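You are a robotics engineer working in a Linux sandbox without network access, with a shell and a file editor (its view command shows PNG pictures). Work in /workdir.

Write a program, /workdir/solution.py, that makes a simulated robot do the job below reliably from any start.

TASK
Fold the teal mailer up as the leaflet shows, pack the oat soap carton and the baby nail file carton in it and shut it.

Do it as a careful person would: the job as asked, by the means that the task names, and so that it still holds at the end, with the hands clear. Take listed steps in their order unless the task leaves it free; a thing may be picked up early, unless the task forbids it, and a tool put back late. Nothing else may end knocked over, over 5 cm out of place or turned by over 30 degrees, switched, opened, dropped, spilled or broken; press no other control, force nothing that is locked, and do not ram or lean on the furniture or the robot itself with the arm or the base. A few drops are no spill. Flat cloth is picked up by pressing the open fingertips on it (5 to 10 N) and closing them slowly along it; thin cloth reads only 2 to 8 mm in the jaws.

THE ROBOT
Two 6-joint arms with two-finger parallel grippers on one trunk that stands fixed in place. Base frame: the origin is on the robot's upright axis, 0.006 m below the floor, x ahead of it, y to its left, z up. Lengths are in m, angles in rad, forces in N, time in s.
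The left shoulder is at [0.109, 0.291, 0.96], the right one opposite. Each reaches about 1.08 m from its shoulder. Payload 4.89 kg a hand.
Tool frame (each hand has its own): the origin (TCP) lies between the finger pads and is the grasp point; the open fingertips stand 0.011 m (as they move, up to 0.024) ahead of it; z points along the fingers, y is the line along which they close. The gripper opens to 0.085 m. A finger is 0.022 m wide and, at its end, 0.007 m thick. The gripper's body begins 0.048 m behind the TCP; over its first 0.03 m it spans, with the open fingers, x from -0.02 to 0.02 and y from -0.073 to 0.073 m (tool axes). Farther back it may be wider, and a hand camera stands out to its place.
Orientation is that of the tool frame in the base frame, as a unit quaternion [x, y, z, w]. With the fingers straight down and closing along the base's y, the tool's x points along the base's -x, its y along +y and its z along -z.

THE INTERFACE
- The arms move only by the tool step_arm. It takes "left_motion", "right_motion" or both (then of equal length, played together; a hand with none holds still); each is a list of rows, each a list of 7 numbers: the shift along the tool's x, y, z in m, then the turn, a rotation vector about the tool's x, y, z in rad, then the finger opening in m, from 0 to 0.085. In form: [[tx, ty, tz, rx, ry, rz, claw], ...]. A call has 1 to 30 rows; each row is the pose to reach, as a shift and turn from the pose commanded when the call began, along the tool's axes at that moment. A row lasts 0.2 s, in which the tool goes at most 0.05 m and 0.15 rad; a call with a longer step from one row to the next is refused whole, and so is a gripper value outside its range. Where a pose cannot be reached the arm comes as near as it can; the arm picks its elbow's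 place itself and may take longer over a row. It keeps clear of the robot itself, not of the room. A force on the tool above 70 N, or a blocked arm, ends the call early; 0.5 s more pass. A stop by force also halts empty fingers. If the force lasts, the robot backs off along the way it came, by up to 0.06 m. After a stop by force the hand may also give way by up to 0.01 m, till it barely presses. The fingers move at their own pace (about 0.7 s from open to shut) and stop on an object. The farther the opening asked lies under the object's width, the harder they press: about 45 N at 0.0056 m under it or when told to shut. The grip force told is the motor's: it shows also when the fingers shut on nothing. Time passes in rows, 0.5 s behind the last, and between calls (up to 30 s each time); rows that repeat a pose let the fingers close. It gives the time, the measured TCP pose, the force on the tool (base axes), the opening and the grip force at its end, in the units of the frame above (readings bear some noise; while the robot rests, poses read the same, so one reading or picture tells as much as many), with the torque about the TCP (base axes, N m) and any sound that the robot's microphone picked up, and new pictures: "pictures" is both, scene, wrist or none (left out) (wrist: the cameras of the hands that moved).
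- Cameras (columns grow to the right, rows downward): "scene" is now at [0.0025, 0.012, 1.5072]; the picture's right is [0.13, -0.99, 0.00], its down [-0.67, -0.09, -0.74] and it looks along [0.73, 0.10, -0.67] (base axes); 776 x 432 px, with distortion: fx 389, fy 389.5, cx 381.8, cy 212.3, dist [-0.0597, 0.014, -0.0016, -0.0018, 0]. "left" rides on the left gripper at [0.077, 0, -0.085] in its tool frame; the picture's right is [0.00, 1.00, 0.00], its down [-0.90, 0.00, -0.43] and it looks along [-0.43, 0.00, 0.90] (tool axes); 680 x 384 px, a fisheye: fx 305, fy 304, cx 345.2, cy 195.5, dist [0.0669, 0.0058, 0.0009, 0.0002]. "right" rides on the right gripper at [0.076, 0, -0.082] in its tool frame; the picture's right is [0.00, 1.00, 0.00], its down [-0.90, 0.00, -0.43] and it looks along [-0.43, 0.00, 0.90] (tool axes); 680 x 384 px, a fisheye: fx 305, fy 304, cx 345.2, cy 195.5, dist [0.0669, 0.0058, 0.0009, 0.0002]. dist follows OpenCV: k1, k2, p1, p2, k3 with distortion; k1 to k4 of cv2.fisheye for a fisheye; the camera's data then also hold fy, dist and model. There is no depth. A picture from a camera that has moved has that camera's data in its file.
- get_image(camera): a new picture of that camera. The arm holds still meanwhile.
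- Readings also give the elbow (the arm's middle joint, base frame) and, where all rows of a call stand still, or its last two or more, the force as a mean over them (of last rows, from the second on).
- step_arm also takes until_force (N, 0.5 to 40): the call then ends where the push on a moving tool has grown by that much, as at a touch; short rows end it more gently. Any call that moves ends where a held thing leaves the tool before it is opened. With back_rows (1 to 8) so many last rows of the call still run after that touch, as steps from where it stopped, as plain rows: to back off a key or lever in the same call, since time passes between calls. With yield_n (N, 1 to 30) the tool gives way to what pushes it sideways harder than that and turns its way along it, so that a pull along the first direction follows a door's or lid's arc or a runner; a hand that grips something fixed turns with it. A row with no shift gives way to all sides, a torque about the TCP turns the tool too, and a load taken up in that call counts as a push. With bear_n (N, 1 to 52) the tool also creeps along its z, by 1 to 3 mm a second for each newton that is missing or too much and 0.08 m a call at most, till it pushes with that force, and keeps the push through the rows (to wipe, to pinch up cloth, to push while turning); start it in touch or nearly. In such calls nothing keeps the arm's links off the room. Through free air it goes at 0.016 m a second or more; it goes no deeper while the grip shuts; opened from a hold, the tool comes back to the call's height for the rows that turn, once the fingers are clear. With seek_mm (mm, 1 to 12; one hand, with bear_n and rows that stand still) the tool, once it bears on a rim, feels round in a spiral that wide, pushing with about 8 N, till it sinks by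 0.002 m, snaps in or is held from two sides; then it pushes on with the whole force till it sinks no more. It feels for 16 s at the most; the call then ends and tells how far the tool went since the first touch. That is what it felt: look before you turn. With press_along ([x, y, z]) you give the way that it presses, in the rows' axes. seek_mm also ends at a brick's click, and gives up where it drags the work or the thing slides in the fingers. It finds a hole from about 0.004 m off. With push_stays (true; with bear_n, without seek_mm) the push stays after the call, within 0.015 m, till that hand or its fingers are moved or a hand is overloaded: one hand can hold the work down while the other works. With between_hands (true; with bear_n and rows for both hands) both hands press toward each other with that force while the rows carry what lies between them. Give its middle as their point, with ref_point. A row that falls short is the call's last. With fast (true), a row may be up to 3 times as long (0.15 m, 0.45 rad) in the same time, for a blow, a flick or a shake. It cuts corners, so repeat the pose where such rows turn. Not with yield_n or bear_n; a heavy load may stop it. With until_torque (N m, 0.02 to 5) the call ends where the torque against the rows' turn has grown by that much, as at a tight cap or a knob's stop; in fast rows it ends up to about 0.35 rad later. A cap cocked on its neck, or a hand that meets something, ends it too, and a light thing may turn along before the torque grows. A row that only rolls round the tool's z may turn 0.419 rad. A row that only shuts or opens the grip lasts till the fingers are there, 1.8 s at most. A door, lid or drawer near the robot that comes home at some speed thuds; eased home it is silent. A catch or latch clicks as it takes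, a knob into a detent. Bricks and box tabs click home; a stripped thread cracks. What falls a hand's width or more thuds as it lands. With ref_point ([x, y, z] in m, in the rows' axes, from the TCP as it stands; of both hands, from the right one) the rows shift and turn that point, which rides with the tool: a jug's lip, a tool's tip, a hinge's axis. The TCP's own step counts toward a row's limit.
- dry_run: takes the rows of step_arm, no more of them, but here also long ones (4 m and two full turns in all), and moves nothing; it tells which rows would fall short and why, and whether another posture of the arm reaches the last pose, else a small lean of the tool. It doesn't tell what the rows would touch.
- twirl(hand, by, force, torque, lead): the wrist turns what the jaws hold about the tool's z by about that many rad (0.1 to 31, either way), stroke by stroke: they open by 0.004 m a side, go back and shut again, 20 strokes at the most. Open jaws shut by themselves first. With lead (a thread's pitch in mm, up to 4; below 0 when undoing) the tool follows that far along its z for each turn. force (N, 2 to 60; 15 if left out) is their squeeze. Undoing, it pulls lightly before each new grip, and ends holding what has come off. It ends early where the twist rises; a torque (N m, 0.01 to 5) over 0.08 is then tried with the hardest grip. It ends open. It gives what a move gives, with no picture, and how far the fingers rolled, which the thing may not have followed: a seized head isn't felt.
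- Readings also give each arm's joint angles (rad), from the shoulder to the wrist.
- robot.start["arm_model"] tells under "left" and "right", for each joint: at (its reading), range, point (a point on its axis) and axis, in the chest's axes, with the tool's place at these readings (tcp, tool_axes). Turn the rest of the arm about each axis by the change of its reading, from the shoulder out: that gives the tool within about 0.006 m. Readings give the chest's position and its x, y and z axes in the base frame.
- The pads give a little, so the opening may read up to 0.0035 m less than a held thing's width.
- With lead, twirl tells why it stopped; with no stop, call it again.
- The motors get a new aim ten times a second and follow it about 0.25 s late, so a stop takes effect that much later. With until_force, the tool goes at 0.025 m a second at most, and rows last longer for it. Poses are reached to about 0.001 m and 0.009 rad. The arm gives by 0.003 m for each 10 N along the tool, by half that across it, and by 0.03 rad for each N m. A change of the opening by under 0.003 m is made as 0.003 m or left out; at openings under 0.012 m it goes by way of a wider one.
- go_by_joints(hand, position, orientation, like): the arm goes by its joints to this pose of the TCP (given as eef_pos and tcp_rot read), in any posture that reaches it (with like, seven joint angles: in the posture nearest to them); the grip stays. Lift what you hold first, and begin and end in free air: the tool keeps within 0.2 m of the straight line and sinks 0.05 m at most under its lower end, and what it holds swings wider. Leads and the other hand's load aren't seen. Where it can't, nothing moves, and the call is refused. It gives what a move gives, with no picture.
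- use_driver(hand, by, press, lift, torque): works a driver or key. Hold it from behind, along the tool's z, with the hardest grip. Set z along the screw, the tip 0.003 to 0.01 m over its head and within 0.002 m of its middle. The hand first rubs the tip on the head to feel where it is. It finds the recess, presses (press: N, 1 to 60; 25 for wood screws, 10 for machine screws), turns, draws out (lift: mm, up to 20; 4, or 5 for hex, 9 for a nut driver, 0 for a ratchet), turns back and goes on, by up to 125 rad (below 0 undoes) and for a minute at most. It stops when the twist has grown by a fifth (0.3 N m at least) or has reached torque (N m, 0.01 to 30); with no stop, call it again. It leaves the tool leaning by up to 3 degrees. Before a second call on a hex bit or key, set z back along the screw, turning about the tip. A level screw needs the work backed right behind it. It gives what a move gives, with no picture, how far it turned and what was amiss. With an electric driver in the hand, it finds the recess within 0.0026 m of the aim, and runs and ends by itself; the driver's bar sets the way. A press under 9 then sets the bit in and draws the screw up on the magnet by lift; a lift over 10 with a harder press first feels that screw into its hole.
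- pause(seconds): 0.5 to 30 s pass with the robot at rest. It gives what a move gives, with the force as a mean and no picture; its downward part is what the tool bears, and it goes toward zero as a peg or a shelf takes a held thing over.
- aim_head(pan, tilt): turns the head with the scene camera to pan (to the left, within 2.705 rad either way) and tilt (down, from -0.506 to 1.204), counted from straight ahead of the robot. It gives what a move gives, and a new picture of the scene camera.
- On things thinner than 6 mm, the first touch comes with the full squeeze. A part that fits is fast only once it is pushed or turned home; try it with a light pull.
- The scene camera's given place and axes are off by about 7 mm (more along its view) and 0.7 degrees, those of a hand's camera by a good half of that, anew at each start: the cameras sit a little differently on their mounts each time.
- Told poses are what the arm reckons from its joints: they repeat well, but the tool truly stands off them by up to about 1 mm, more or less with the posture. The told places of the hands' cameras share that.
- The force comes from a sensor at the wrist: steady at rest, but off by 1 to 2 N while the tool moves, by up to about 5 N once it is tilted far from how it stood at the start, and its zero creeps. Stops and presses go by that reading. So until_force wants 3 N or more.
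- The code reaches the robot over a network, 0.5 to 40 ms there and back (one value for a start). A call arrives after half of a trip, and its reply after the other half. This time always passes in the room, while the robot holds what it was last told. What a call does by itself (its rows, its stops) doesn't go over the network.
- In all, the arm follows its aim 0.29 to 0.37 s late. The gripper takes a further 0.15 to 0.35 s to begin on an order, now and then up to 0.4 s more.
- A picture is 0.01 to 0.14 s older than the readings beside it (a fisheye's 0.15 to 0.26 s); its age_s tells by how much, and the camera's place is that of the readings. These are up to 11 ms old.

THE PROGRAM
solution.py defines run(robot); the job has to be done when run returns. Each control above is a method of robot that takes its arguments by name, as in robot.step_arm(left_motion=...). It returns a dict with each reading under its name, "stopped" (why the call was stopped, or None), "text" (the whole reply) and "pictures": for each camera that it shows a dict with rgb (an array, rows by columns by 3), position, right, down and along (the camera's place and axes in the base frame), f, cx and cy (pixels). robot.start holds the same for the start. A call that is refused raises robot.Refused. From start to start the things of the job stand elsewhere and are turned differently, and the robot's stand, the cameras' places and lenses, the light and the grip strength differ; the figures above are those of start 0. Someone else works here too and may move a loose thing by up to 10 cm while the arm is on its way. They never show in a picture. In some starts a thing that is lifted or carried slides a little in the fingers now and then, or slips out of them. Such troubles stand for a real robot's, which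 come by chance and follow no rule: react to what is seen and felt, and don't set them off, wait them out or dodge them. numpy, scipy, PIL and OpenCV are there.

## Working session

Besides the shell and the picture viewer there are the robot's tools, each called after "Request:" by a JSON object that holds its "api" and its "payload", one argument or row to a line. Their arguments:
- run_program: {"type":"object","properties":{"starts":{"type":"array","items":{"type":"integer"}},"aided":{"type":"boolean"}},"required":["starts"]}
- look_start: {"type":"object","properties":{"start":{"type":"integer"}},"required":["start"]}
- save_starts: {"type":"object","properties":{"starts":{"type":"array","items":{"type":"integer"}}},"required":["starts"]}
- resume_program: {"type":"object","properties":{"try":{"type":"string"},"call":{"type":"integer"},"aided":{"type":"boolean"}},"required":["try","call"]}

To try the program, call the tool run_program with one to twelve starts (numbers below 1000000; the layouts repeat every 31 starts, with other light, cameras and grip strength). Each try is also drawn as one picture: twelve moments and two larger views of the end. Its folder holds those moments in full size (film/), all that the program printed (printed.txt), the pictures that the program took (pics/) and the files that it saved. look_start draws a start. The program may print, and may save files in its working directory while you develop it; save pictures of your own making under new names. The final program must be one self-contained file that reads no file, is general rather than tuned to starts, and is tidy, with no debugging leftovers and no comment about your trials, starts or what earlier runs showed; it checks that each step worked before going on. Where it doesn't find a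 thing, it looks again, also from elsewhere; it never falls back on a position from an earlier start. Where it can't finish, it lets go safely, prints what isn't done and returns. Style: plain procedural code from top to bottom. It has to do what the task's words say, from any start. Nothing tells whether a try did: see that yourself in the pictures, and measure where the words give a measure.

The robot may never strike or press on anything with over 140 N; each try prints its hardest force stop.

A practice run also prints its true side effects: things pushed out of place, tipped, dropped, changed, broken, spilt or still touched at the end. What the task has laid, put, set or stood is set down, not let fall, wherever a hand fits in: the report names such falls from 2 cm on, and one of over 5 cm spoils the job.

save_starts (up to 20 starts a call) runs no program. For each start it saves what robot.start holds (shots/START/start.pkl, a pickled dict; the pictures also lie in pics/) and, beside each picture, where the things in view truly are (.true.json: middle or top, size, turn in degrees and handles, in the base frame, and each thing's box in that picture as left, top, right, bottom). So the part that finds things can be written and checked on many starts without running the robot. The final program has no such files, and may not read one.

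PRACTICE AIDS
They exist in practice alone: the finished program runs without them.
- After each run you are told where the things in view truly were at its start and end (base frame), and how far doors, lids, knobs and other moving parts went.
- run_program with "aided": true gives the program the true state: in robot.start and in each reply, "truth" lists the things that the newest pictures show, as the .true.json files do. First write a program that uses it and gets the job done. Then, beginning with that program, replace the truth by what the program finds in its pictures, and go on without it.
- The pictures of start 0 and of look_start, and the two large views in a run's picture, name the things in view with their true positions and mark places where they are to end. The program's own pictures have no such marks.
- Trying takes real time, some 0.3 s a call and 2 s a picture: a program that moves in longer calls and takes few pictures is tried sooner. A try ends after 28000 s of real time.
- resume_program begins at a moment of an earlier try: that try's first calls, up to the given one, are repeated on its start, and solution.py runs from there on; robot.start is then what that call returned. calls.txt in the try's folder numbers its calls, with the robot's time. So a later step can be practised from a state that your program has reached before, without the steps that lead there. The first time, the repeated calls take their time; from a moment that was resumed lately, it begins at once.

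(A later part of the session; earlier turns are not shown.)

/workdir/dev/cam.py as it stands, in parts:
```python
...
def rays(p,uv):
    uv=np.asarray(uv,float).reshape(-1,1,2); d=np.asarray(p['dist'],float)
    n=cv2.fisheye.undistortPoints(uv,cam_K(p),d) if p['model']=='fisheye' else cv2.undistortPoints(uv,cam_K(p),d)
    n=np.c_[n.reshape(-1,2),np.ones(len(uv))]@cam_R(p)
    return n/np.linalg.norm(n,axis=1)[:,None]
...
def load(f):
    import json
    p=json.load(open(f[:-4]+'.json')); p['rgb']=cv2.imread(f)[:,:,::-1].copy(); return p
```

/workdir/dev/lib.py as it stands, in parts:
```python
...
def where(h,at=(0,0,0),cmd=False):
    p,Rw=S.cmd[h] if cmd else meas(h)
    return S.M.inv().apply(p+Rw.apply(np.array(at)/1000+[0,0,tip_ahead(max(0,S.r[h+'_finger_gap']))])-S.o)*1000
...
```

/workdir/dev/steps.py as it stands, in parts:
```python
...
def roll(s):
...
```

View /workdir/a.png

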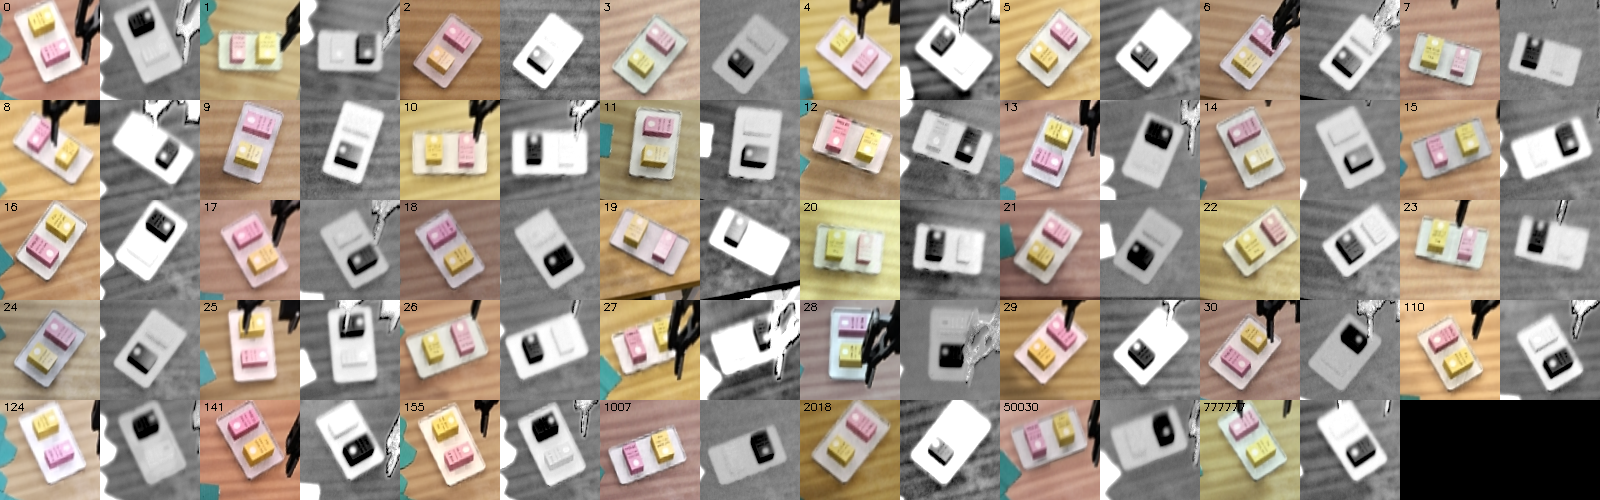

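```bash
cd /workdir && mkdir -p src && cat > src/10_model.py <<'EOF'
"""Folds the teal mailer, packs the two cartons in it and shuts it.

Lengths are in mm and angles in degrees. The mailer's frame has its origin on the table under the
middle of the mailer's floor, X to the right, Y toward the lid and Z up. A side is -1 (left) or 1 (right).
"""
import re
from types import SimpleNamespace

import cv2
import numpy as np
from scipy import ndimage
from scipy.spatial.transform import Rotation

LEFT, RIGHT = 'left', 'right'
HAND = {-1: LEFT, 1: RIGHT}
SIDE = {LEFT: -1, RIGHT: 1}
UP = np.array([0., 0., 1.])
CARD = 3.0
HINGES = ['front', 'back', 'lid', 'tuck'] + [f'{hand} {part}' for hand in (LEFT, RIGHT) for part in (
    'front ear', 'back ear', 'outer', 'top', 'inner', 'wing')]

# The link to the robot, its newest readings and the poses that its hands were last sent to.
arm = SimpleNamespace(robot=None, now={}, aim={}, heard='')
# All that the cameras measure: the mailer's place, size and hinge angles, and how the cameras sit.
known = {}


class Trouble(Exception):
    """A step of the job did not work."""


def sind(a):
    return np.sin(np.radians(a))


def cosd(a):
    return np.cos(np.radians(a))


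def unit(v):
    v = np.asarray(v, float)
    return v / np.linalg.norm(v, axis=-1, keepdims=True)


def turn(axis, angle):
    return Rotation.from_rotvec(np.eye(3)['xyz'.index(axis)] * np.radians(angle))


def to_room(points, state=known):
    return turn('z', state['yaw']).apply(points) + [state['x'], state['y'], state['z']]


def to_mailer(points, state=known):
    return turn('z', -state['yaw']).apply(np.subtract(points, [state['x'], state['y'], state['z']]))


# ---------------------------------------------------------------- the mailer's shape

def pattern(state):
    """The flat blank as {panel: (parent, point on the hinge, hinge axis, convex outline)}.

    'wide' and 'deep' are half the floor's width and depth, 'high' is the height of the walls."""
    w, d, h = state['wide'], state['deep'], state['high']
    lid, tuck, top, inner = d + h, 3 * d + h - 3.1, w + h, w + h + 6.8

    def across_x(half):
        return half + [(-x, y) for x, y in half[::-1]]

    def across_y(half):
        return half + [(x, -y) for x, y in half[::-1]]

    ear = [(w - 3.3 + x, d + y) for x, y in ((0, 3), (48, 3), (52, 7.5), (52, h - 18), (28, h - 4.5), (0, h - 3))]
    wing = [(w - 11.6 + x, lid + y * d / 56.5) for x, y in (
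        (0, 1.5), (20.3, 8.5), (36.3, 21.5), (48.3, 37.5), (54.8, 53.5), (54.8, 83.5), (0, 103))]
    flap = [(w - x, tuck + y) for x, y in ((17.3, 0), (21.3, h - 16.4), (25, h - 10), (31, h - 7.4))]
    panels = {
        'floor': (None, (0, 0), (1, 0), across_x([(w, -d), (w, d)])),
        'front': ('floor', (0, -d), (-1, 0), across_x([(w - 3, -d), (w - 3, .5 - lid)])),
        'back': ('floor', (0, d), (1, 0), across_x([(w - 3, d), (w - 3, lid)])),
        'lid': ('back', (0, lid), (1, 0), across_x([(w - 11, lid), (w - 11, tuck)])),
        'tuck': ('lid', (0, tuck), (1, 0), across_x(flap))}
    for s, hand in HAND.items():
        for part, parent, x, outline in (
                ('front ear', 'front', w - 3.3, [(x, -y) for x, y in ear]),
                ('back ear', 'back', w - 3.3, ear),
                ('outer', 'floor', w, across_y([(w, d + 1), (top, d + 1)])),
                ('top', f'{hand} outer', top, across_y([(top, d - 3), (inner, d - 3)])),
                ('inner', f'{hand} top', inner, across_y([(inner, d - 3.3), (inner + h - 1.6, d - 6)])),
                ('wing', 'lid', w - 11.6, wing)):
            panels[f'{hand} {part}'] = (parent, (s * x, 0), (0, -s), [(s * x, y) for x, y in outline])
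    return panels


def folded(state):
    """The panels as they stand in the room: a list of (axes, origin, anticlockwise outline)."""
    frames = {None: (turn('z', state['yaw']).as_matrix(), to_room(UP * CARD / 2, state))}
    panels = []
    for name, (parent, point, axis, outline) in pattern(state).items():
        axes, origin = frames[parent]
        turned = axes @ cv2.Rodrigues(np.radians(state.get(name, 0)) * np.array([*axis, 0.]))[0]
        frames[name] = turned, origin + (axes - turned) @ [*point, 0]
        outline = np.array(outline, float)
        panels.append((*frames[name], outline if cv2.contourArea(np.float32(outline), True) > 0 else outline[::-1]))
    return panels


def cast(panels, eye, ways):
    """For each ray: the panel whose teal face it meets first (-1 for a cut edge or none), and how far off."""
    face, nearest = np.full(len(ways), -1), np.full(len(ways), np.inf)
    for index, (axes, origin, outline) in enumerate(panels):
        sides = np.roll(outline, -1, 0) - outline
        normals = np.r_[[UP, -UP], np.c_[sides[:, 1], -sides[:, 0], 0 * sides[:, 0]]]
        room = np.r_[CARD / 2, CARD / 2, (normals[2:, :2] * outline).sum(1)] - normals @ axes.T @ (eye - origin)
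        rate = normals @ axes.T @ ways.T + 1e-12
        depth = room[:, None] / rate
        entry = np.where(rate < 0, depth, -np.inf)
        enters, leaves = entry.max(0), np.where(rate > 0, depth, np.inf).min(0)
        hit = (enters > 0) & (enters < leaves) & (enters < nearest)
        nearest[hit] = enters[hit]
        face[hit] = np.where(entry[:, hit].argmax(0) < 2, index, -1)
    return face, nearest


EOF
cat > src/20_camera.py <<'EOF'
# ---------------------------------------------------------------- cameras

def mount_keys(camera):
    return [f'{camera} mount {i}' for i in range(6)]


def camera_pose(view, state=known):
    """A camera's place and axes (rows: right, down, along), corrected for how it sits on its mount."""
    error = np.array([state.get(key, 0.) for key in mount_keys(view['camera'])])
    axes = np.array([view['right'], view['down'], view['along']])
    return 1000 * np.array(view['position']) + error[:3] @ axes, cv2.Rodrigues(np.radians(error[3:]))[0] @ axes


def project(view, points, state=known):
    eye, axes = camera_pose(view, state)
    x, y, z = np.moveaxis((points - eye) @ axes.T, -1, 0)
    k = view['dist']
    if view['model'] == 'fisheye':
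        r = np.hypot(x, y) + 1e-9
        angle = np.arctan2(r, z)
        x, y = np.array([x, y]) * angle * np.polyval([*k[3::-1], 1], angle ** 2) / r
    else:
        x, y = np.clip(np.array([x, y]) / np.maximum(z, 1), -3, 3)
        r = x * x + y * y
        gain = np.polyval([k[4], k[1], k[0], 1], r)
        x, y = (x * gain + 2 * k[2] * x * y + k[3] * (r + 2 * x * x),
                y * gain + 2 * k[3] * x * y + k[2] * (r + 2 * y * y))
    return np.stack([x * view['f'] + view['cx'], y * view['fy'] + view['cy']], -1)


def camera_rays(view, pixels):
    """The ways in which these pixels look, in the camera's axes."""
    lens = np.array([[view['f'], 0, view['cx']], [0, view['fy'], view['cy']], [0, 0, 1.]])
    undistort = cv2.fisheye.undistortPoints if view['model'] == 'fisheye' else cv2.undistortPoints
    flat = undistort(np.array(pixels, float).reshape(-1, 1, 2), lens, np.array(view['dist'], float))[:, 0]
    return unit(np.c_[flat, np.ones(len(flat))])


def in_picture(view, pixels, border=0):
    return ((pixels >= border) & (pixels <= np.array(view['rgb'].shape[1::-1]) - 1 - border)).all(-1)


def sample(image, pixels):
    return ndimage.map_coordinates(image, [pixels[..., 1], pixels[..., 0]], order=1, mode='nearest')


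def robot_balls(camera):
    """Balls (x, y, z, radius) that cover the parts of the robot which this camera may see."""
    balls = []
    for hand in (LEFT, RIGHT):
        tcp, tool, gap = measured(hand)
        end = finger_end(gap)
        parts = [(0, s * y, z, r) for s in (-1, 1) for y, z, r in (
            (gap / 2 + 4, end - 7, 14), (gap / 2 + 4, end - 20, 14), (gap / 2 + 8, end - 34, 16),
            (gap / 2 + 20, end - 48, 19), (gap / 4 + 10, end - 60, 22), (gap / 4 + 42, end - 68, 19), (58, -68, 19))]
        if camera != hand:
            parts += [(0, 0, z, 48) for z in (-80, -120, -160, -200)] + [(50, 0, -105, 35), (85, 0, -100, 40)]
        balls += [[*tcp + tool.apply(part[:3]), part[3]] for part in parts]
        joints = [*wrist_points(hand, tcp, tool), 1000 * np.array(arm.now[f'{hand}_elbow']), shoulder(hand)]
        balls += [[*point, 68] for a, b in zip(joints, joints[1:]) for point in np.linspace(a, b, 7)]
    return np.array(balls)


def unhidden(view, eye, ways, depth):
    """Which rays get this far without meeting the robot."""
    centres, radii = view['balls'][:, :3] - eye, view['balls'][:, 3]
    along = ways @ centres.T
    meets = ((centres ** 2).sum(1) - along ** 2 < radii ** 2) & (along > 0) & (along - radii < depth[:, None])
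    return ~meets.any(1)


def make_view(camera, picture):
    """A picture together with how teal its pixels are and a coarse grid of its rays."""
    red, green, blue = np.moveaxis(np.float32(picture['rgb']), -1, 0)
    teal = (green + blue) / 2 - red
    red, green, blue = (cv2.GaussianBlur(channel, (0, 0), 1) for channel in (red, green, blue))
    mask = (np.minimum(green, blue) > 1.15 * red + 5) & (blue < 1.55 * green + 5) & (green < 1.55 * blue + 5)
    view = dict(picture, camera=camera, teal=teal, mask=np.float32(mask), balls=robot_balls(camera))
    step = 4 if camera == 'scene' else 7
    pixels = np.mgrid[3:mask.shape[1]:step, 3:mask.shape[0]:step].reshape(2, -1).T
    return dict(view, rays=camera_rays(view, pixels), ray_teal=mask[pixels[:, 1], pixels[:, 0]])


EOF
cat > src/40_motion.py <<'EOF'
# ---------------------------------------------------------------- moving the hands

def pointing(z, x):
    """The tool's orientation with its fingers along z and its camera toward x."""
    z = unit(z)
    x = unit(x - z * np.dot(x, z))
    return Rotation.from_matrix(np.c_[x, np.cross(z, x), z])


DOWN = pointing(-UP, [0, -1, 0])


def finger_end(gap):
    """How far the finger ends stand ahead of the TCP."""
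    return 24 - .935 * (57.2 - np.sqrt(57.2 ** 2 - (gap / 2 - 5.1) ** 2))


def measured(hand):
    return (1000 * np.array(arm.now[f'{hand}_eef_pos']), Rotation.from_quat(arm.now[f'{hand}_tcp_rot']),
            float(np.clip(1000 * arm.now[f'{hand}_finger_gap'], 0, 85)))


def shoulder(hand):
    return 1000 * (np.array(arm.now['chest position']) + arm.now['arm_model'][hand]['point'][0])


def wrist_points(hand, tcp, tool):
    """Where the three joints of the wrist are for this pose of the tool, from the hand inward."""
    along = tool.apply(UP)
    outer = tcp - 242 * along
    x, y, _ = outer - shoulder(hand)
    heading = np.arctan2(y, x) - SIDE[hand] * np.arcsin(min(1, 127 / np.hypot(x, y)))
    across = np.array([-np.sin(heading), np.cos(heading), 0])
    middle = outer - 100 * unit(np.cross(along, across))
    return outer, middle, middle - SIDE[hand] * 127 * across


def spare_reach(hand, target):
    """How much farther the arm could stretch at this pose."""
    return 817 - np.linalg.norm(wrist_points(hand, *target[:2])[2] - shoulder(hand))


EOF
cat > build.sh <<'EOF'
cd /workdir; cat src/[0-9]*.py > dev/main.py
EOF
sh build.sh
cat > dev/off.py <<'EOF'
import sys,json,pickle,os,time; sys.path.insert(0,'/workdir/dev')
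import numpy as np, cv2, main as m
from main import *
np.set_printoptions(precision=1,suppress=True,linewidth=200)
ALL=sorted(map(int,os.listdir('/workdir/shots')))
def shot(s):
    st=pickle.load(open(f'/workdir/shots/{s}/start.pkl','rb')); T={}
    for c in ('scene','left','right'): T.update({t['name']:t for t in json.load(open(f'/workdir/shots/{s}/pics/000_{c}.true.json'))['things']})
    arm.now=st; known.clear(); known.update(dict.fromkeys(HINGES,0.),wide=93.3,deep=56.5,high=63.)
    return st,T
def truth(T):
    t=T['teal mailer']; return dict(x=t['centre'][0]*1000,y=t['centre'][1]*1000,z=(t['centre'][2]+sum(t['foot_top_z']))*1000/3-1.5,yaw=t['yaw'])
def tile(tiles,n,f='/workdir/a.png'):
    tiles=list(tiles)
    while len(tiles)%n: tiles.append(tiles[0]*0)
    cv2.imwrite(f,np.vstack([np.hstack(tiles[i:i+n]) for i in range(0,len(tiles),n)])[:,:,::-1])
EOF
cat > t1.py <<'EOF'
from dev.off import *
tiles=[]
for s in ALL:
    st,T=shot(s); v=make_view('scene',st['pictures']['scene']); known.update(truth(T))
    uv=project(v,to_room(np.array([[0,150,3],[0,0,3],[150,0,3],[-150,0,3.]]))); c=[v['rgb'][int(b),int(a)].tolist() for a,b in uv]
    print(s,c[1],c[2],end=' | ')
    x,y=np.meshgrid(known['x']+60-np.arange(130)*3.,known['y']-np.arange(-100,100)*5.,indexing='ij')
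    uv=np.float32(project(v,np.stack([x,y,x*0+known['z']],-1)))
    im=v['rgb'].copy(); im[v['mask']>0]=(0,255,0)
    tiles.append(cv2.remap(im,uv[...,0],uv[...,1],1))
tile(tiles,8)
EOF
python3 t1.py
```

```text
0 [83, 170, 171] [69, 143, 145] | 1 [82, 169, 159] [75, 149, 141] | 2 [59, 126, 126] [54, 104, 104] | 3 [71, 148, 137] [59, 132, 119] | 4 [87, 164, 176] [74, 142, 152] | 5 [62, 146, 135] [85, 172, 161] | 6 [81, 160, 173] [74, 155, 165] | 7 [69, 142, 139] [47, 109, 105] | 8 [65, 152, 148] [93, 176, 176] | 9 [87, 155, 175] [57, 105, 118] | 10 [82, 163, 162] [80, 153, 151] | 11 [76, 165, 168] [66, 144, 147] | 12 [82, 162, 165] [81, 157, 157] | 13 [62, 141, 148] [71, 151, 157] | 14 [47, 106, 112] [50, 102, 106] | 15 [54, 130, 147] [44, 103, 118] | 16 [68, 145, 150] [69, 140, 143] | 17 [63, 120, 125] [76, 135, 141] | 18 [52, 121, 126] [50, 109, 114] | 19 [57, 142, 142] [33, 94, 91] | 20 [73, 178, 165] [60, 138, 128] | 21 [72, 153, 154] [39, 91, 92] | 22 [82, 163, 144] [88, 168, 150] | 23 [84, 164, 156] [72, 141, 136] | 24 [60, 131, 140] [63, 124, 132] | 25 [79, 145, 151] [91, 153, 160] | 26 [67, 147, 134] [69, 142, 130] | 27 [80, 173, 170] [84, 168, 167] | 28 [73, 160, 163] [72, 151, 154] | 29 [78, 154, 148] [47, 103, 99] | 30 [73, 143, 149] [68, 130, 140] | 110 [77, 148, 135] [66, 122, 112] | 124 [86, 175, 184] [96, 182, 191] | 141 [67, 131, 132] [38, 93, 93] | 155 [81, 165, 155] [53, 116, 109] | 1007 [65, 144, 142] [66, 138, 138] | 2018 [54, 114, 122] [49, 98, 103] | 50030 [60, 134, 132] [60, 130, 130] | 777777 [78, 170, 167] [71, 150, 149] | 
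```

View /workdir/a.png

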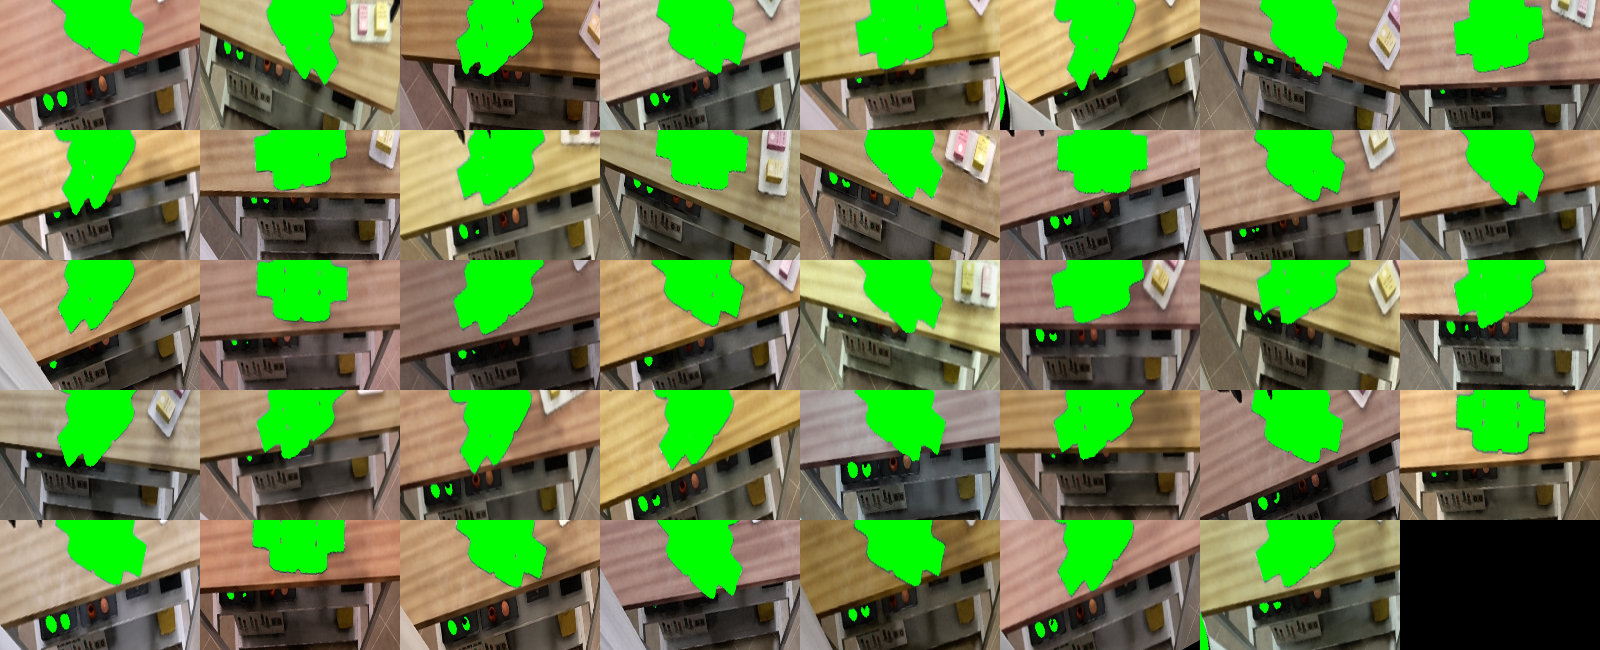

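```bash
cd /workdir && cat > src/30_fit.py <<'EOF'
# ---------------------------------------------------------------- finding the mailer in pictures

def agreement(views, state):
    """How many rays show teal where this state has the mailer, and how many should but don't."""
    panels, shown, missing = folded(state), 0, 0
    for view in views:
        eye, axes = camera_pose(view, state)
        ways = view['rays'] @ axes
        near = np.linalg.norm(np.cross(ways, to_room([0, 50, 50], state) - eye), axis=1) < 270
        face, depth = cast(panels, eye, ways[near])
        lacks = (face >= 0) & ~view['ray_teal'][near]
        shown += (face >= 0).sum() - lacks.sum()
        missing += unhidden(view, eye, ways[near][lacks], depth[lacks]).sum()
    return shown, missing


def score(views, **changes):
    return np.subtract(*agreement(views, {**known, **changes}))


def search(views, steps, halvings=3):
    """Steps the named measures, in ever smaller steps, for as long as more of the teal gets covered."""
    best = score(views)
    for scale in .5 ** np.arange(halvings):
        before = None
        while before != best:
            before = best
            for key, step in steps.items():
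                for value in known[key] + np.array([1, -1]) * step * scale:
                    found = score(views, **{key: value})
                    if found > best + 1:
                        best, known[key] = found, value
                        break


def on_panels(panels, owners, spots):
    axes, origins = (np.array([panel[i] for panel in panels])[owners] for i in (0, 1))
    return np.einsum('nij,nj->ni', axes, spots) + origins


def edge_matches(view, panels, span):
    """Pairs spots on the rims of the teal faces with the place, within span pixels, where the teal ends."""
    eye, camera = camera_pose(view)
    rim = []
    for index, (axes, origin, outline) in enumerate(panels):
        facing = np.sign(axes[:, 2] @ (eye - origin))
        for a, b in zip(outline, np.roll(outline, -1, 0)):
            count, way = int(np.linalg.norm(b - a) / 4), unit(b - a) * facing
            rim += [(index, *a + (b - a) * (i + 1) / (count + 1), facing * CARD / 2, *way, 0) for i in range(count)]
    rim = np.array(rim)
    owners, spots = rim[:, 0].astype(int), rim[:, 1:4]
    points = on_panels(panels, owners, spots)
    pixels = project(view, points)
    normals = unit(project(view, on_panels(panels, owners, spots + rim[:, 4:])) - pixels + 1e-9) @ [[0, 1], [-1, 0]]
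    keep = in_picture(view, pixels, span + 4) & (unit(points - eye) @ camera[2] > .4)
    keep &= unhidden(view, eye, unit(points - eye), np.linalg.norm(points - eye, axis=1))
    if keep.any():
        inside, outside = (cast(panels, eye, camera_rays(view, (pixels + k * normals)[keep]) @ camera)[0]
                           for k in (-3, 2))
        keep[keep] = (inside == owners[keep]) & (outside < 0)
    owners, spots, pixels, normals = owners[keep], spots[keep], pixels[keep], normals[keep]
    offsets = np.arange(-span - 2, span + 2.1, .25)
    line = pixels[:, None] + offsets[:, None] * normals[:, None]
    teal = ndimage.gaussian_filter1d(sample(view['teal'], line), 2.5, axis=1)
    ends = (np.roll(sample(view['mask'], line), 8, 1) > .5) & (np.roll(teal, -8, 1) < .5 * np.roll(teal, 8, 1))
    drop = (np.roll(teal, 1, 1) - np.roll(teal, -1, 1)) * ends * (abs(offsets) <= span)
    peaks = drop * (drop >= np.roll(drop, 1, 1)) * (drop >= np.roll(drop, -1, 1)) / (1 + (offsets / span) ** 2)
    found = peaks.max(1) > 1
    seen = pixels + offsets[peaks.argmax(1), None] * normals
    return owners[found], spots[found], seen[found], normals[found], len(found)


def refine(views, spreads, spans=(14, 9, 5, 3, 3)):
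    """Fits the named measures, each known to about its spread, to the edges. Gives the share of edges that fit."""
    keys, spread = list(spreads), np.array(list(spreads.values()))
    prior = np.array([known.setdefault(key, 0.) for key in keys])
    for span in spans:
        matches = [edge_matches(view, folded(known), span) for view in views]

        def misses(state):
            panels = folded(state)
            return np.concatenate([((project(view, on_panels(panels, owners, spots), state) - seen) * normals).sum(1)
                                   for view, (owners, spots, seen, normals, _) in zip(views, matches)])

        miss, values = misses(known), np.array([known[key] for key in keys])
        slopes = np.array([(misses({**known, key: known[key] + .01}) - miss) / .01 for key in keys]).T
        change = np.zeros(len(keys))
        for width in np.geomspace(span, max(.7, span / 5), 5):
            weighted = slopes.T / (1 + ((miss + slopes @ change) / width) ** 2) ** 2 / 4
            change = -np.linalg.solve(weighted @ slopes + np.diag(spread ** -2.),
                                      weighted @ miss + (values - prior) / spread ** 2)
        known.update(zip(keys, values + change))
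    return (abs(misses(known)) < 2).sum() / max(30, sum(match[4] for match in matches))


def find_blank(view):
    """Fits the flat blank to the largest teal patch; the patch's size gives a first height of the table."""
    eye, axes = camera_pose(view)
    count, labels, stats, _ = cv2.connectedComponentsWithStats(np.uint8(view['mask']), connectivity=4)
    guesses = []
    for label in 1 + np.argsort(-stats[1:, cv2.CC_STAT_AREA])[:3]:
        contour = max(cv2.findContours(np.uint8(labels == label), cv2.RETR_EXTERNAL, cv2.CHAIN_APPROX_NONE)[0], key=len)
        ways = camera_rays(view, contour) @ axes
        if len(contour) < 100 or ways[:, 2].max() > -.2:
            continue
        patch = cv2.moments(np.float32(1000 * ways[:, :2] / -ways[:, 2:]))
        parts = [cv2.moments(np.float32(panel[3])) for panel in pattern(known).values()]
        area = sum(part['m00'] for part in parts)
        drop = 1000 * np.sqrt(area / max(patch['m00'], 1))
        middle = eye + drop * np.array([patch['m10'] / patch['m00'] / 1000, patch['m01'] / patch['m00'] / 1000, -1])
        for yaw in range(-270, 90, 15):
            x, y, z = middle - turn('z', yaw).apply([0, sum(part['m01'] for part in parts) / area, 0])
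            guesses.append(dict(x=x, y=y, z=z, yaw=yaw))
    if not guesses:
        return False
    known.update(max(guesses, key=lambda guess: score([view], **guess)))
    search([view], dict(x=16, y=16, z=16, yaw=6))
    return refine([view], dict(x=50, y=50, z=50, yaw=10)) > .6


def top_view(view, x, y, z):
    """The picture's colours, as logarithms, at these places on a level plane; NaN where they can't be seen."""
    points = np.stack([x, y, np.full(x.shape, z)], -1)
    pixels = project(view, points)
    colours = np.log(8 + np.stack([sample(np.float32(view['rgb'][..., i]), pixels) for i in range(3)], -1))
    teal = sample(cv2.dilate(view['mask'], np.ones((5, 5))), pixels) > 0
    return np.where((in_picture(view, pixels) & ~teal)[..., None], colours, np.nan)


def find_table_edge(view):
    """The near edge of the table's top as (a point on it, the way into the table), or None."""
    inward, sideways = np.meshgrid(np.arange(-380., -30, 2), np.arange(-400., 401, 12), indexing='ij')
    lines = []
    for heading in np.arange(-40, 40.1, .5):
        c, s = cosd(heading), sind(heading)
        red = top_view(view, known['x'] + c * inward - s * sideways, known['y'] + s * inward + c * sideways, known['z'])[..., 0]
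        rise = np.clip(np.roll(red, -2, 0) - np.roll(red, 2, 0), -.3, .3)[2:-2]
        rise = np.nansum(rise, 1) / np.maximum(np.isfinite(rise).sum(1), 20)
        lines.append(((np.maximum(rise, 0) ** 3).sum(), heading, red))
    _, heading, red = max(lines, key=lambda line: line[0])
    level = np.exp(np.ma.median(np.ma.masked_invalid(red), axis=1).filled(0))
    rise = np.gradient(level)
    foot = np.argmax(ndimage.uniform_filter1d(rise, 15)[8:-8]) + 8
    peaks = [i for i in range(foot - 7, min(foot + 14, len(rise) - 1))
             if rise[i - 1] <= rise[i] >= rise[i + 1] and rise[i] > .3 * rise[foot - 7:foot + 8].max()]
    if not peaks:
        return None
    way = np.array([cosd(heading), sind(heading)])
    return np.array([known['x'], known['y']]) + way * inward[peaks[-1], 0], way


def find_tray(view, edge):
    """The corners of the white tray, the bluest thing of its size on the wood, or None."""
    x, y = np.meshgrid(np.arange(350., 1300, 3), np.arange(-900., 900, 3), indexing='ij')
    colours = top_view(view, x, y, known['z'] + 5)
    blue = colours[..., 2] - colours[..., :2].mean(-1)
    on_table = (x - edge[0][0]) * edge[1][0] + (y - edge[0][1]) * edge[1][1] > 0
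    wood = on_table & (np.hypot(x - known['x'], y - known['y']) < 400)
    blue = cv2.blur(np.nan_to_num(blue - np.nanmedian(blue[wood])), (3, 3))
    bright = np.nan_to_num(colours[..., 2] - np.nanmedian(colours[..., 2][wood])) > 0
    trays = []
    for level in (.04, .06, .09, .13, .18, .25, .33):
        mask = cv2.morphologyEx(np.uint8(on_table & bright & (blue > level)), cv2.MORPH_OPEN, np.ones((3, 3)))
        for contour in cv2.findContours(mask, cv2.RETR_EXTERNAL, cv2.CHAIN_APPROX_SIMPLE)[0]:
            box = cv2.minAreaRect(contour)
            short, long = 3 * np.sort(box[1])
            if 110 < short < 185 and 170 < long < 260:
                trays.append((9 * cv2.contourArea(contour) / short / long, box))
    if not trays or max(trays)[0] < .7:
        return None
    return cv2.boxPoints(max(trays)[1])[:, ::-1] * 3 + [350, -900]


EOF
sh build.sh; cat > t1.py <<'EOF'
from dev.off import *
tiles=[]; out={}
for s in ALL:
    st,T=shot(s); t0=time.time(); v=make_view('scene',st['pictures']['scene']); tr=truth(T)
    ok=find_blank(v); t1=time.time(); e=find_table_edge(v); tray=find_tray(v,e)
    c=np.mean([T[n]['centre'] for n in T if 'carton' in n],0)[:2]*1000; d=np.array([known[k]-tr[k] for k in tr])
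    print(s,ok,d,'edge %.0f %.1f'%((np.array([known['x'],known['y']])-e[0])@e[1],np.degrees(np.arctan2(e[1][1],e[1][0]))),None if tray is None else (tray.mean(0)-d[:2]-c).round(),'%.1f %.1f'%(t1-t0,time.time()-t1))
    out[s]=(dict(known),e,tray,T)
    im=v['rgb'].copy(); pr=lambda p:np.int32(project(v,np.c_[p,np.full(len(p),known['z'])]).round())
    cv2.polylines(im,[pr(e[0]+np.linspace(-500,500,9)[:,None]*[-e[1][1],e[1][0]])],False,(255,0,0))
    if tray is not None: cv2.polylines(im,[pr(tray)],True,(0,0,255))
    u,w=pr(np.array([[known['x'],known['y']]]))[0]; tiles.append(im[w-70:w+50,u-70:u+196])
tile(tiles,6); pickle.dump(out,open('dev/survey.pkl','wb'))
EOF
python3 t1.py
```

```text
0 True [-1.6  4.5 22.  -1. ] edge 162 11.0 [-0.  3.] 0.4 0.6
1 False [-468.2 -406.5  491.2  166.9] edge 274 1.0 None 0.7 0.6
2 True [ -1.3   5.4 -12.9   0.3] edge 120 -3.5 [ 8. -1.] 0.5 0.5
3 False [ -93.9  493.9  308.4 -128.5] edge 134 21.0 None 0.6 0.6
4 False [-310.8  289.7  473.4 -142.3] edge 190 5.5 None 0.6 0.6
5 False [-400.4  250.9  485.  -156.7] edge 172 16.0 None 0.6 0.6
6 True [ -3.5 -15.9 -11.    0.3] edge 104 -10.5 [ 2. -4.] 0.4 0.5
7 False [-234.5 -902.7  235.8  129.6] edge 250 20.5 None 0.5 0.6
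8 False [-310.5  733.3  135.7 -164.4] edge 366 10.0 [ 155. -728.] 0.5 0.6
9 False [-152.3  586.5  320.5 -133.5] edge 226 -25.5 None 0.5 0.6
10 False [-515.1  333.4  417.3 -141.8] edge 296 10.0 None 0.7 0.6
11 False [  21.   785.2   13.5 -148.8] edge 72 3.0 None 0.4 0.6
12 True [-0.   6.1 23.2 -0.7] edge 148 -14.5 None 0.4 0.5
13 False [-548.7  424.1  268.3 -117.3] edge 186 10.5 None 0.6 0.6
14 False [-378.2 -814.   400.2  144.3] edge 174 21.0 None 0.6 0.6
15 False [-290.8  461.7  381.7  -94.5] edge 374 6.5 [ 506. -540.] 0.7 0.6
16 True [ 4.6 -3.5 18.8  0.1] edge 178 14.0 [0. 2.] 0.3 0.5
17 True [-7.6 -8.8  2.4 -0.1] edge 142 2.0 None 0.4 0.5
18 True [-14.9   3.3   8.   -0.4] edge 154 8.0 [ 4. -2.] 0.4 0.5
19 True [-4.3  7.4 19.4  0. ] edge 168 11.5 [9. 1.] 0.4 0.6
20 False [-449.8 -593.9  528.1  144.8] edge 254 -7.0 None 0.7 0.6
21 False [-430.3 -702.4  470.5  104.3] edge 172 11.5 None 0.7 0.6
22 False [-176.5  454.6  452.3 -152.8] edge 316 13.0 None 0.5 0.6
23 False [-396.8 -617.2  554.   107.9] edge 218 11.0 None 0.6 0.6
24 True [-0.5  2.7 -0.4 -0.2] edge 136 -4.5 [2. 0.] 0.4 0.5
25 False [-256.8  661.2  284.5 -144.7] edge 224 -10.5 None 0.6 0.5
26 False [-208.9 -680.8  391.8  102.1] edge 158 -27.5 None 0.5 0.6
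27 False [-331.9  385.7  427.3 -184.2] edge 306 -20.0 None 0.5 0.6
28 True [ 0.6 -1.3  7.9  0.1] edge 124 5.0 None 0.4 0.5
29 False [-144.3  357.8  456.  -166.2] edge 182 -35.5 [-111. -681.] 0.6 0.6
30 True [-14.2  16.   -4.1   0.5] edge 172 14.5 [10.  0.] 0.4 0.5
110 False [-274.6 -699.5  405.9  142.7] edge 262 14.5 None 0.5 0.6
124 False [-399.6  352.1  490.4  -98.2] edge 36 -11.5 None 0.6 0.5
141 True [ 4.8  6.3 18.6 -0.1] edge 142 2.5 [4. 3.] 0.4 0.5
155 False [-328.3  323.4  491.2 -106.3] edge 128 10.0 None 0.5 0.5
1007 False [-117.3  375.3  468.2 -105.7] edge 102 -25.5 None 0.5 0.5
2018 False [-133.3  402.5  442.3 -116.9] edge 80 -25.5 None 0.5 0.5
50030 False [-317.2  380.4  491.7 -173.8] edge 368 -38.5 None 0.6 0.5
777777 False [-427.2  309.8  397.9 -144.6] edge 328 9.5 None 0.6 0.6Traceback (most recent call last):
  File "/workdir/t1.py", line 13, in <module>
    tile(tiles,6); pickle.dump(out,open('dev/survey.pkl','wb'))
    ~~~~^^^^^^^^^
  File "/workdir/dev/off.py", line 16, in tile
    cv2.imwrite(f,np.vstack([np.hstack(tiles[i:i+n]) for i in range(0,len(tiles),n)])[:,:,::-1])
                             ~~~~~~~~~^^^^^^^^^^^^^^
    return _nx.concatenate(arrs, 1, dtype=dtype, casting=casting)
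           ~~~~~~~~~~~~~~~^^^^^^^^^^^^^^^^^^^^^^^^^^^^^^^^^^^^^^^
ValueError: all the input array dimensions except for the concatenation axis must match exactly, but along dimension 0, the array at index 0 has size 120 and the array at index 5 has size 0
```

View /workdir/a.png

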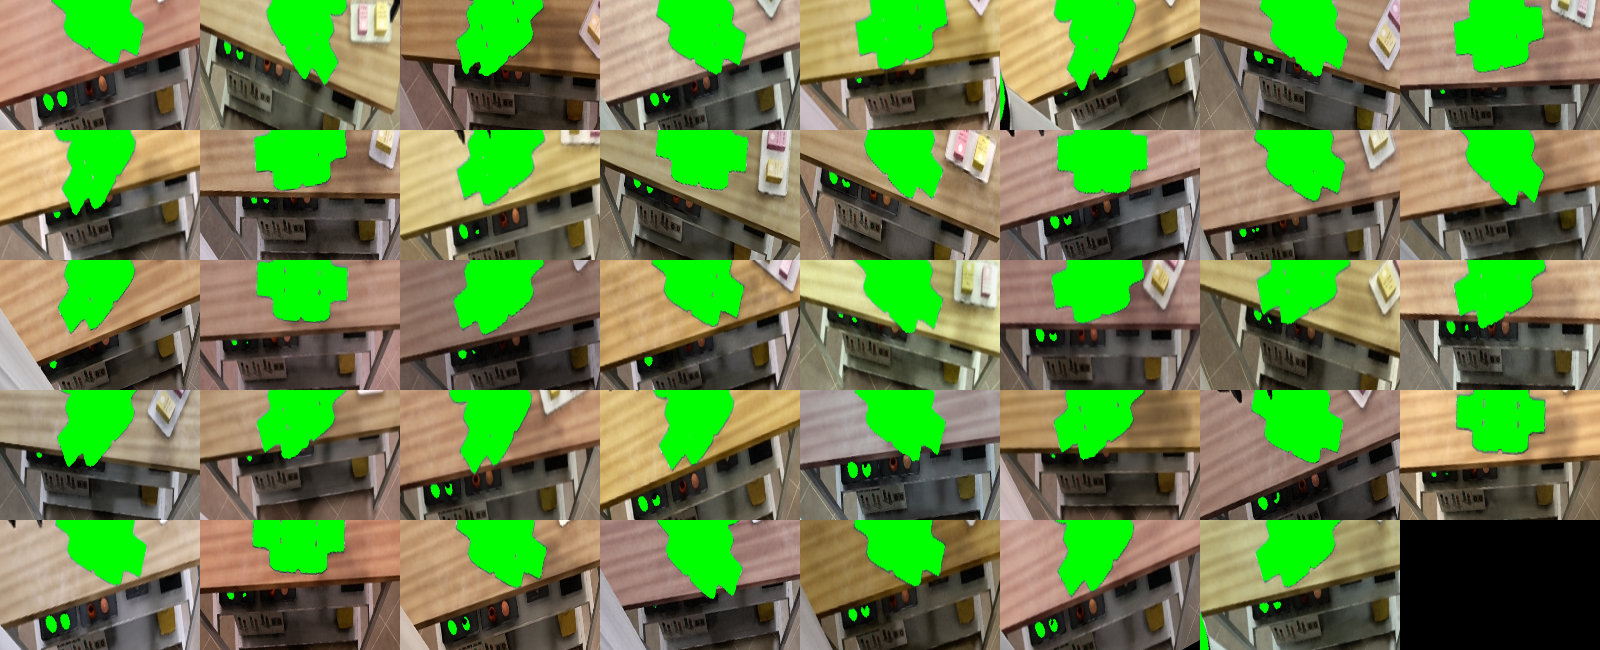

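```bash
cd /workdir && python3 - <<'EOF'
s=open('src/30_fit.py').read()
s=s.replace('''        lacks = (face >= 0) & ~view['ray_teal'][near]
        shown += (face >= 0).sum() - lacks.sum()
        missing += unhidden(view, eye, ways[near][lacks], depth[lacks]).sum()
''','''        hit = face >= 0
        teal = view['ray_teal'][near][hit][unhidden(view, eye, ways[near][hit], depth[hit])]
        shown, missing = shown + teal.sum(), missing + (~teal).sum()
''')
s=s.replace('''        if len(contour) < 100 or ways[:, 2].max() > -.2:
''','''        if len(ways) < 100 or ways[:, 2].max() > -.2 or unhidden(view, eye, ways, np.full(len(ways), np.inf)).mean() < .4:
''').replace("[:3]:\n        contour","[:8]:\n        contour")
open('src/30_fit.py','w').write(s)
EOF
sh build.sh; sed -i 's/tiles.append(im\[w-70:w+50,u-70:u+196\])/tiles.append(cv2.getRectSubPix(im,(266,120),(float(u+63),float(w-10))))/' t1.py; python3 t1.py
```

```text
0 True [-1.6  4.5 22.  -1. ] edge 162 11.0 [-0.  3.] 0.4 0.5
1 True [  6.4  -1.5 -11.2  -0.3] edge 136 -15.0 None 0.4 0.5
2 True [ -1.3   5.4 -12.9   0.3] edge 120 -3.5 [ 8. -1.] 0.5 0.5
3 True [  0.2   0.  -17.7   0.3] edge 140 10.5 [ 1. -2.] 0.5 0.5
4 True [-11.7  -7.4  -0.2  -1.1] edge 122 5.0 [-1. -3.] 0.3 0.5
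5 True [ -3.  -10.6   1.   -0.3] edge 140 14.5 [ 5. -1.] 0.4 0.5
6 True [ -3.5 -15.9 -11.    0.3] edge 104 -10.5 [ 2. -4.] 0.4 0.5
7 False [-237.5 -892.5  244.   125.7] edge 246 21.0 None 0.5 0.5
8 True [-1.  -5.4  1.6 -0.7] edge 124 9.5 [ 4. -3.] 0.3 0.5
9 True [-2.6 -3.1 11.5  0.7] edge 130 -0.5 [12.  1.] 0.4 0.5
10 False [ -205.8 -1167.1   125.4   118.7] edge 194 -34.5 None 0.4 0.5
11 False [  21.   785.2   13.5 -148.8] edge 72 3.0 None 0.5 0.5
12 True [-0.   6.1 23.2 -0.7] edge 148 -14.5 None 0.3 0.4
13 True [-6.  -9.1 -4.7  0.2] edge 126 10.0 None 0.3 0.5
14 True [-5.3  2.9  0.3  0.6] edge 176 7.0 [ 8. -2.] 0.3 0.4
15 True [-2.6 -1.5  4.7 -0.5] edge 144 6.5 [ 3. -2.] 0.3 0.5
16 True [ 4.6 -3.5 18.8  0.1] edge 178 14.0 [0. 2.] 0.4 0.5
17 True [-7.6 -8.8  2.4 -0.1] edge 142 2.0 None 0.4 0.5
18 True [-14.9   3.3   8.   -0.4] edge 154 8.0 [ 4. -2.] 0.3 0.5
19 True [-4.3  7.4 19.4  0. ] edge 168 11.5 [9. 1.] 0.3 0.5
20 True [-6.7 11.4 10.4 -0.6] edge 128 -9.5 None 0.3 0.5
21 True [ 2.3 11.1  5.  -0.4] edge 134 0.0 [ 2. -1.] 0.4 0.5
22 True [ -5.4 -20.   26.2   0. ] edge 132 -11.5 [ 6. -1.] 0.4 0.5
23 True [ 0.7  0.6  8.  -0.1] edge 114 -1.0 None 0.4 0.5
24 True [-0.5  2.7 -0.5 -0.2] edge 136 -4.5 [2. 0.] 0.4 0.5
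25 True [10.5 -4.4 -0.   0.2] edge 104 5.5 [430. 822.] 0.4 0.5
26 True [-0.3 12.7  6.5  0.3] edge 160 8.0 [1. 1.] 0.3 0.5
27 True [-2.9  3.2  7.4  0.7] edge 152 14.5 [ 3. 23.] 0.4 0.5
28 True [ 0.6 -1.3  7.9  0.1] edge 124 5.0 None 0.4 0.5
29 True [-0.4  3.5 10.6 -0.6] edge 114 0.5 [-3. -1.] 0.3 0.5
30 True [-14.2  16.   -4.1   0.5] edge 172 14.5 [10.  0.] 0.4 0.5
110 True [ -2.6  -0.7 -11.4   0.1] edge 142 2.5 [4. 2.] 0.3 0.5
124 True [ 9.3 -5.4  4.4 -0.5] edge 162 11.5 [ 4. -1.] 0.4 0.5
141 True [ 4.8  6.3 18.6 -0.1] edge 142 2.5 [4. 3.] 0.4 0.5
155 True [ 1.  -6.2  3.3  0.1] edge 160 12.0 [6. 2.] 0.4 0.5
1007 True [ -0.1   8.2 -17.   -0.4] edge 142 6.5 [-0. -2.] 0.5 0.5
2018 True [-1.1  0.3 12.9  0.9] edge 142 11.5 [11.  2.] 0.4 0.5
50030 True [ 0.3  3.6 18.5  0.9] edge 152 14.5 [205. 209.] 0.3 0.5
777777 False [ -57.8 -997.   168.5  123.4] edge 42 -37.5 None 0.5 0.5
```

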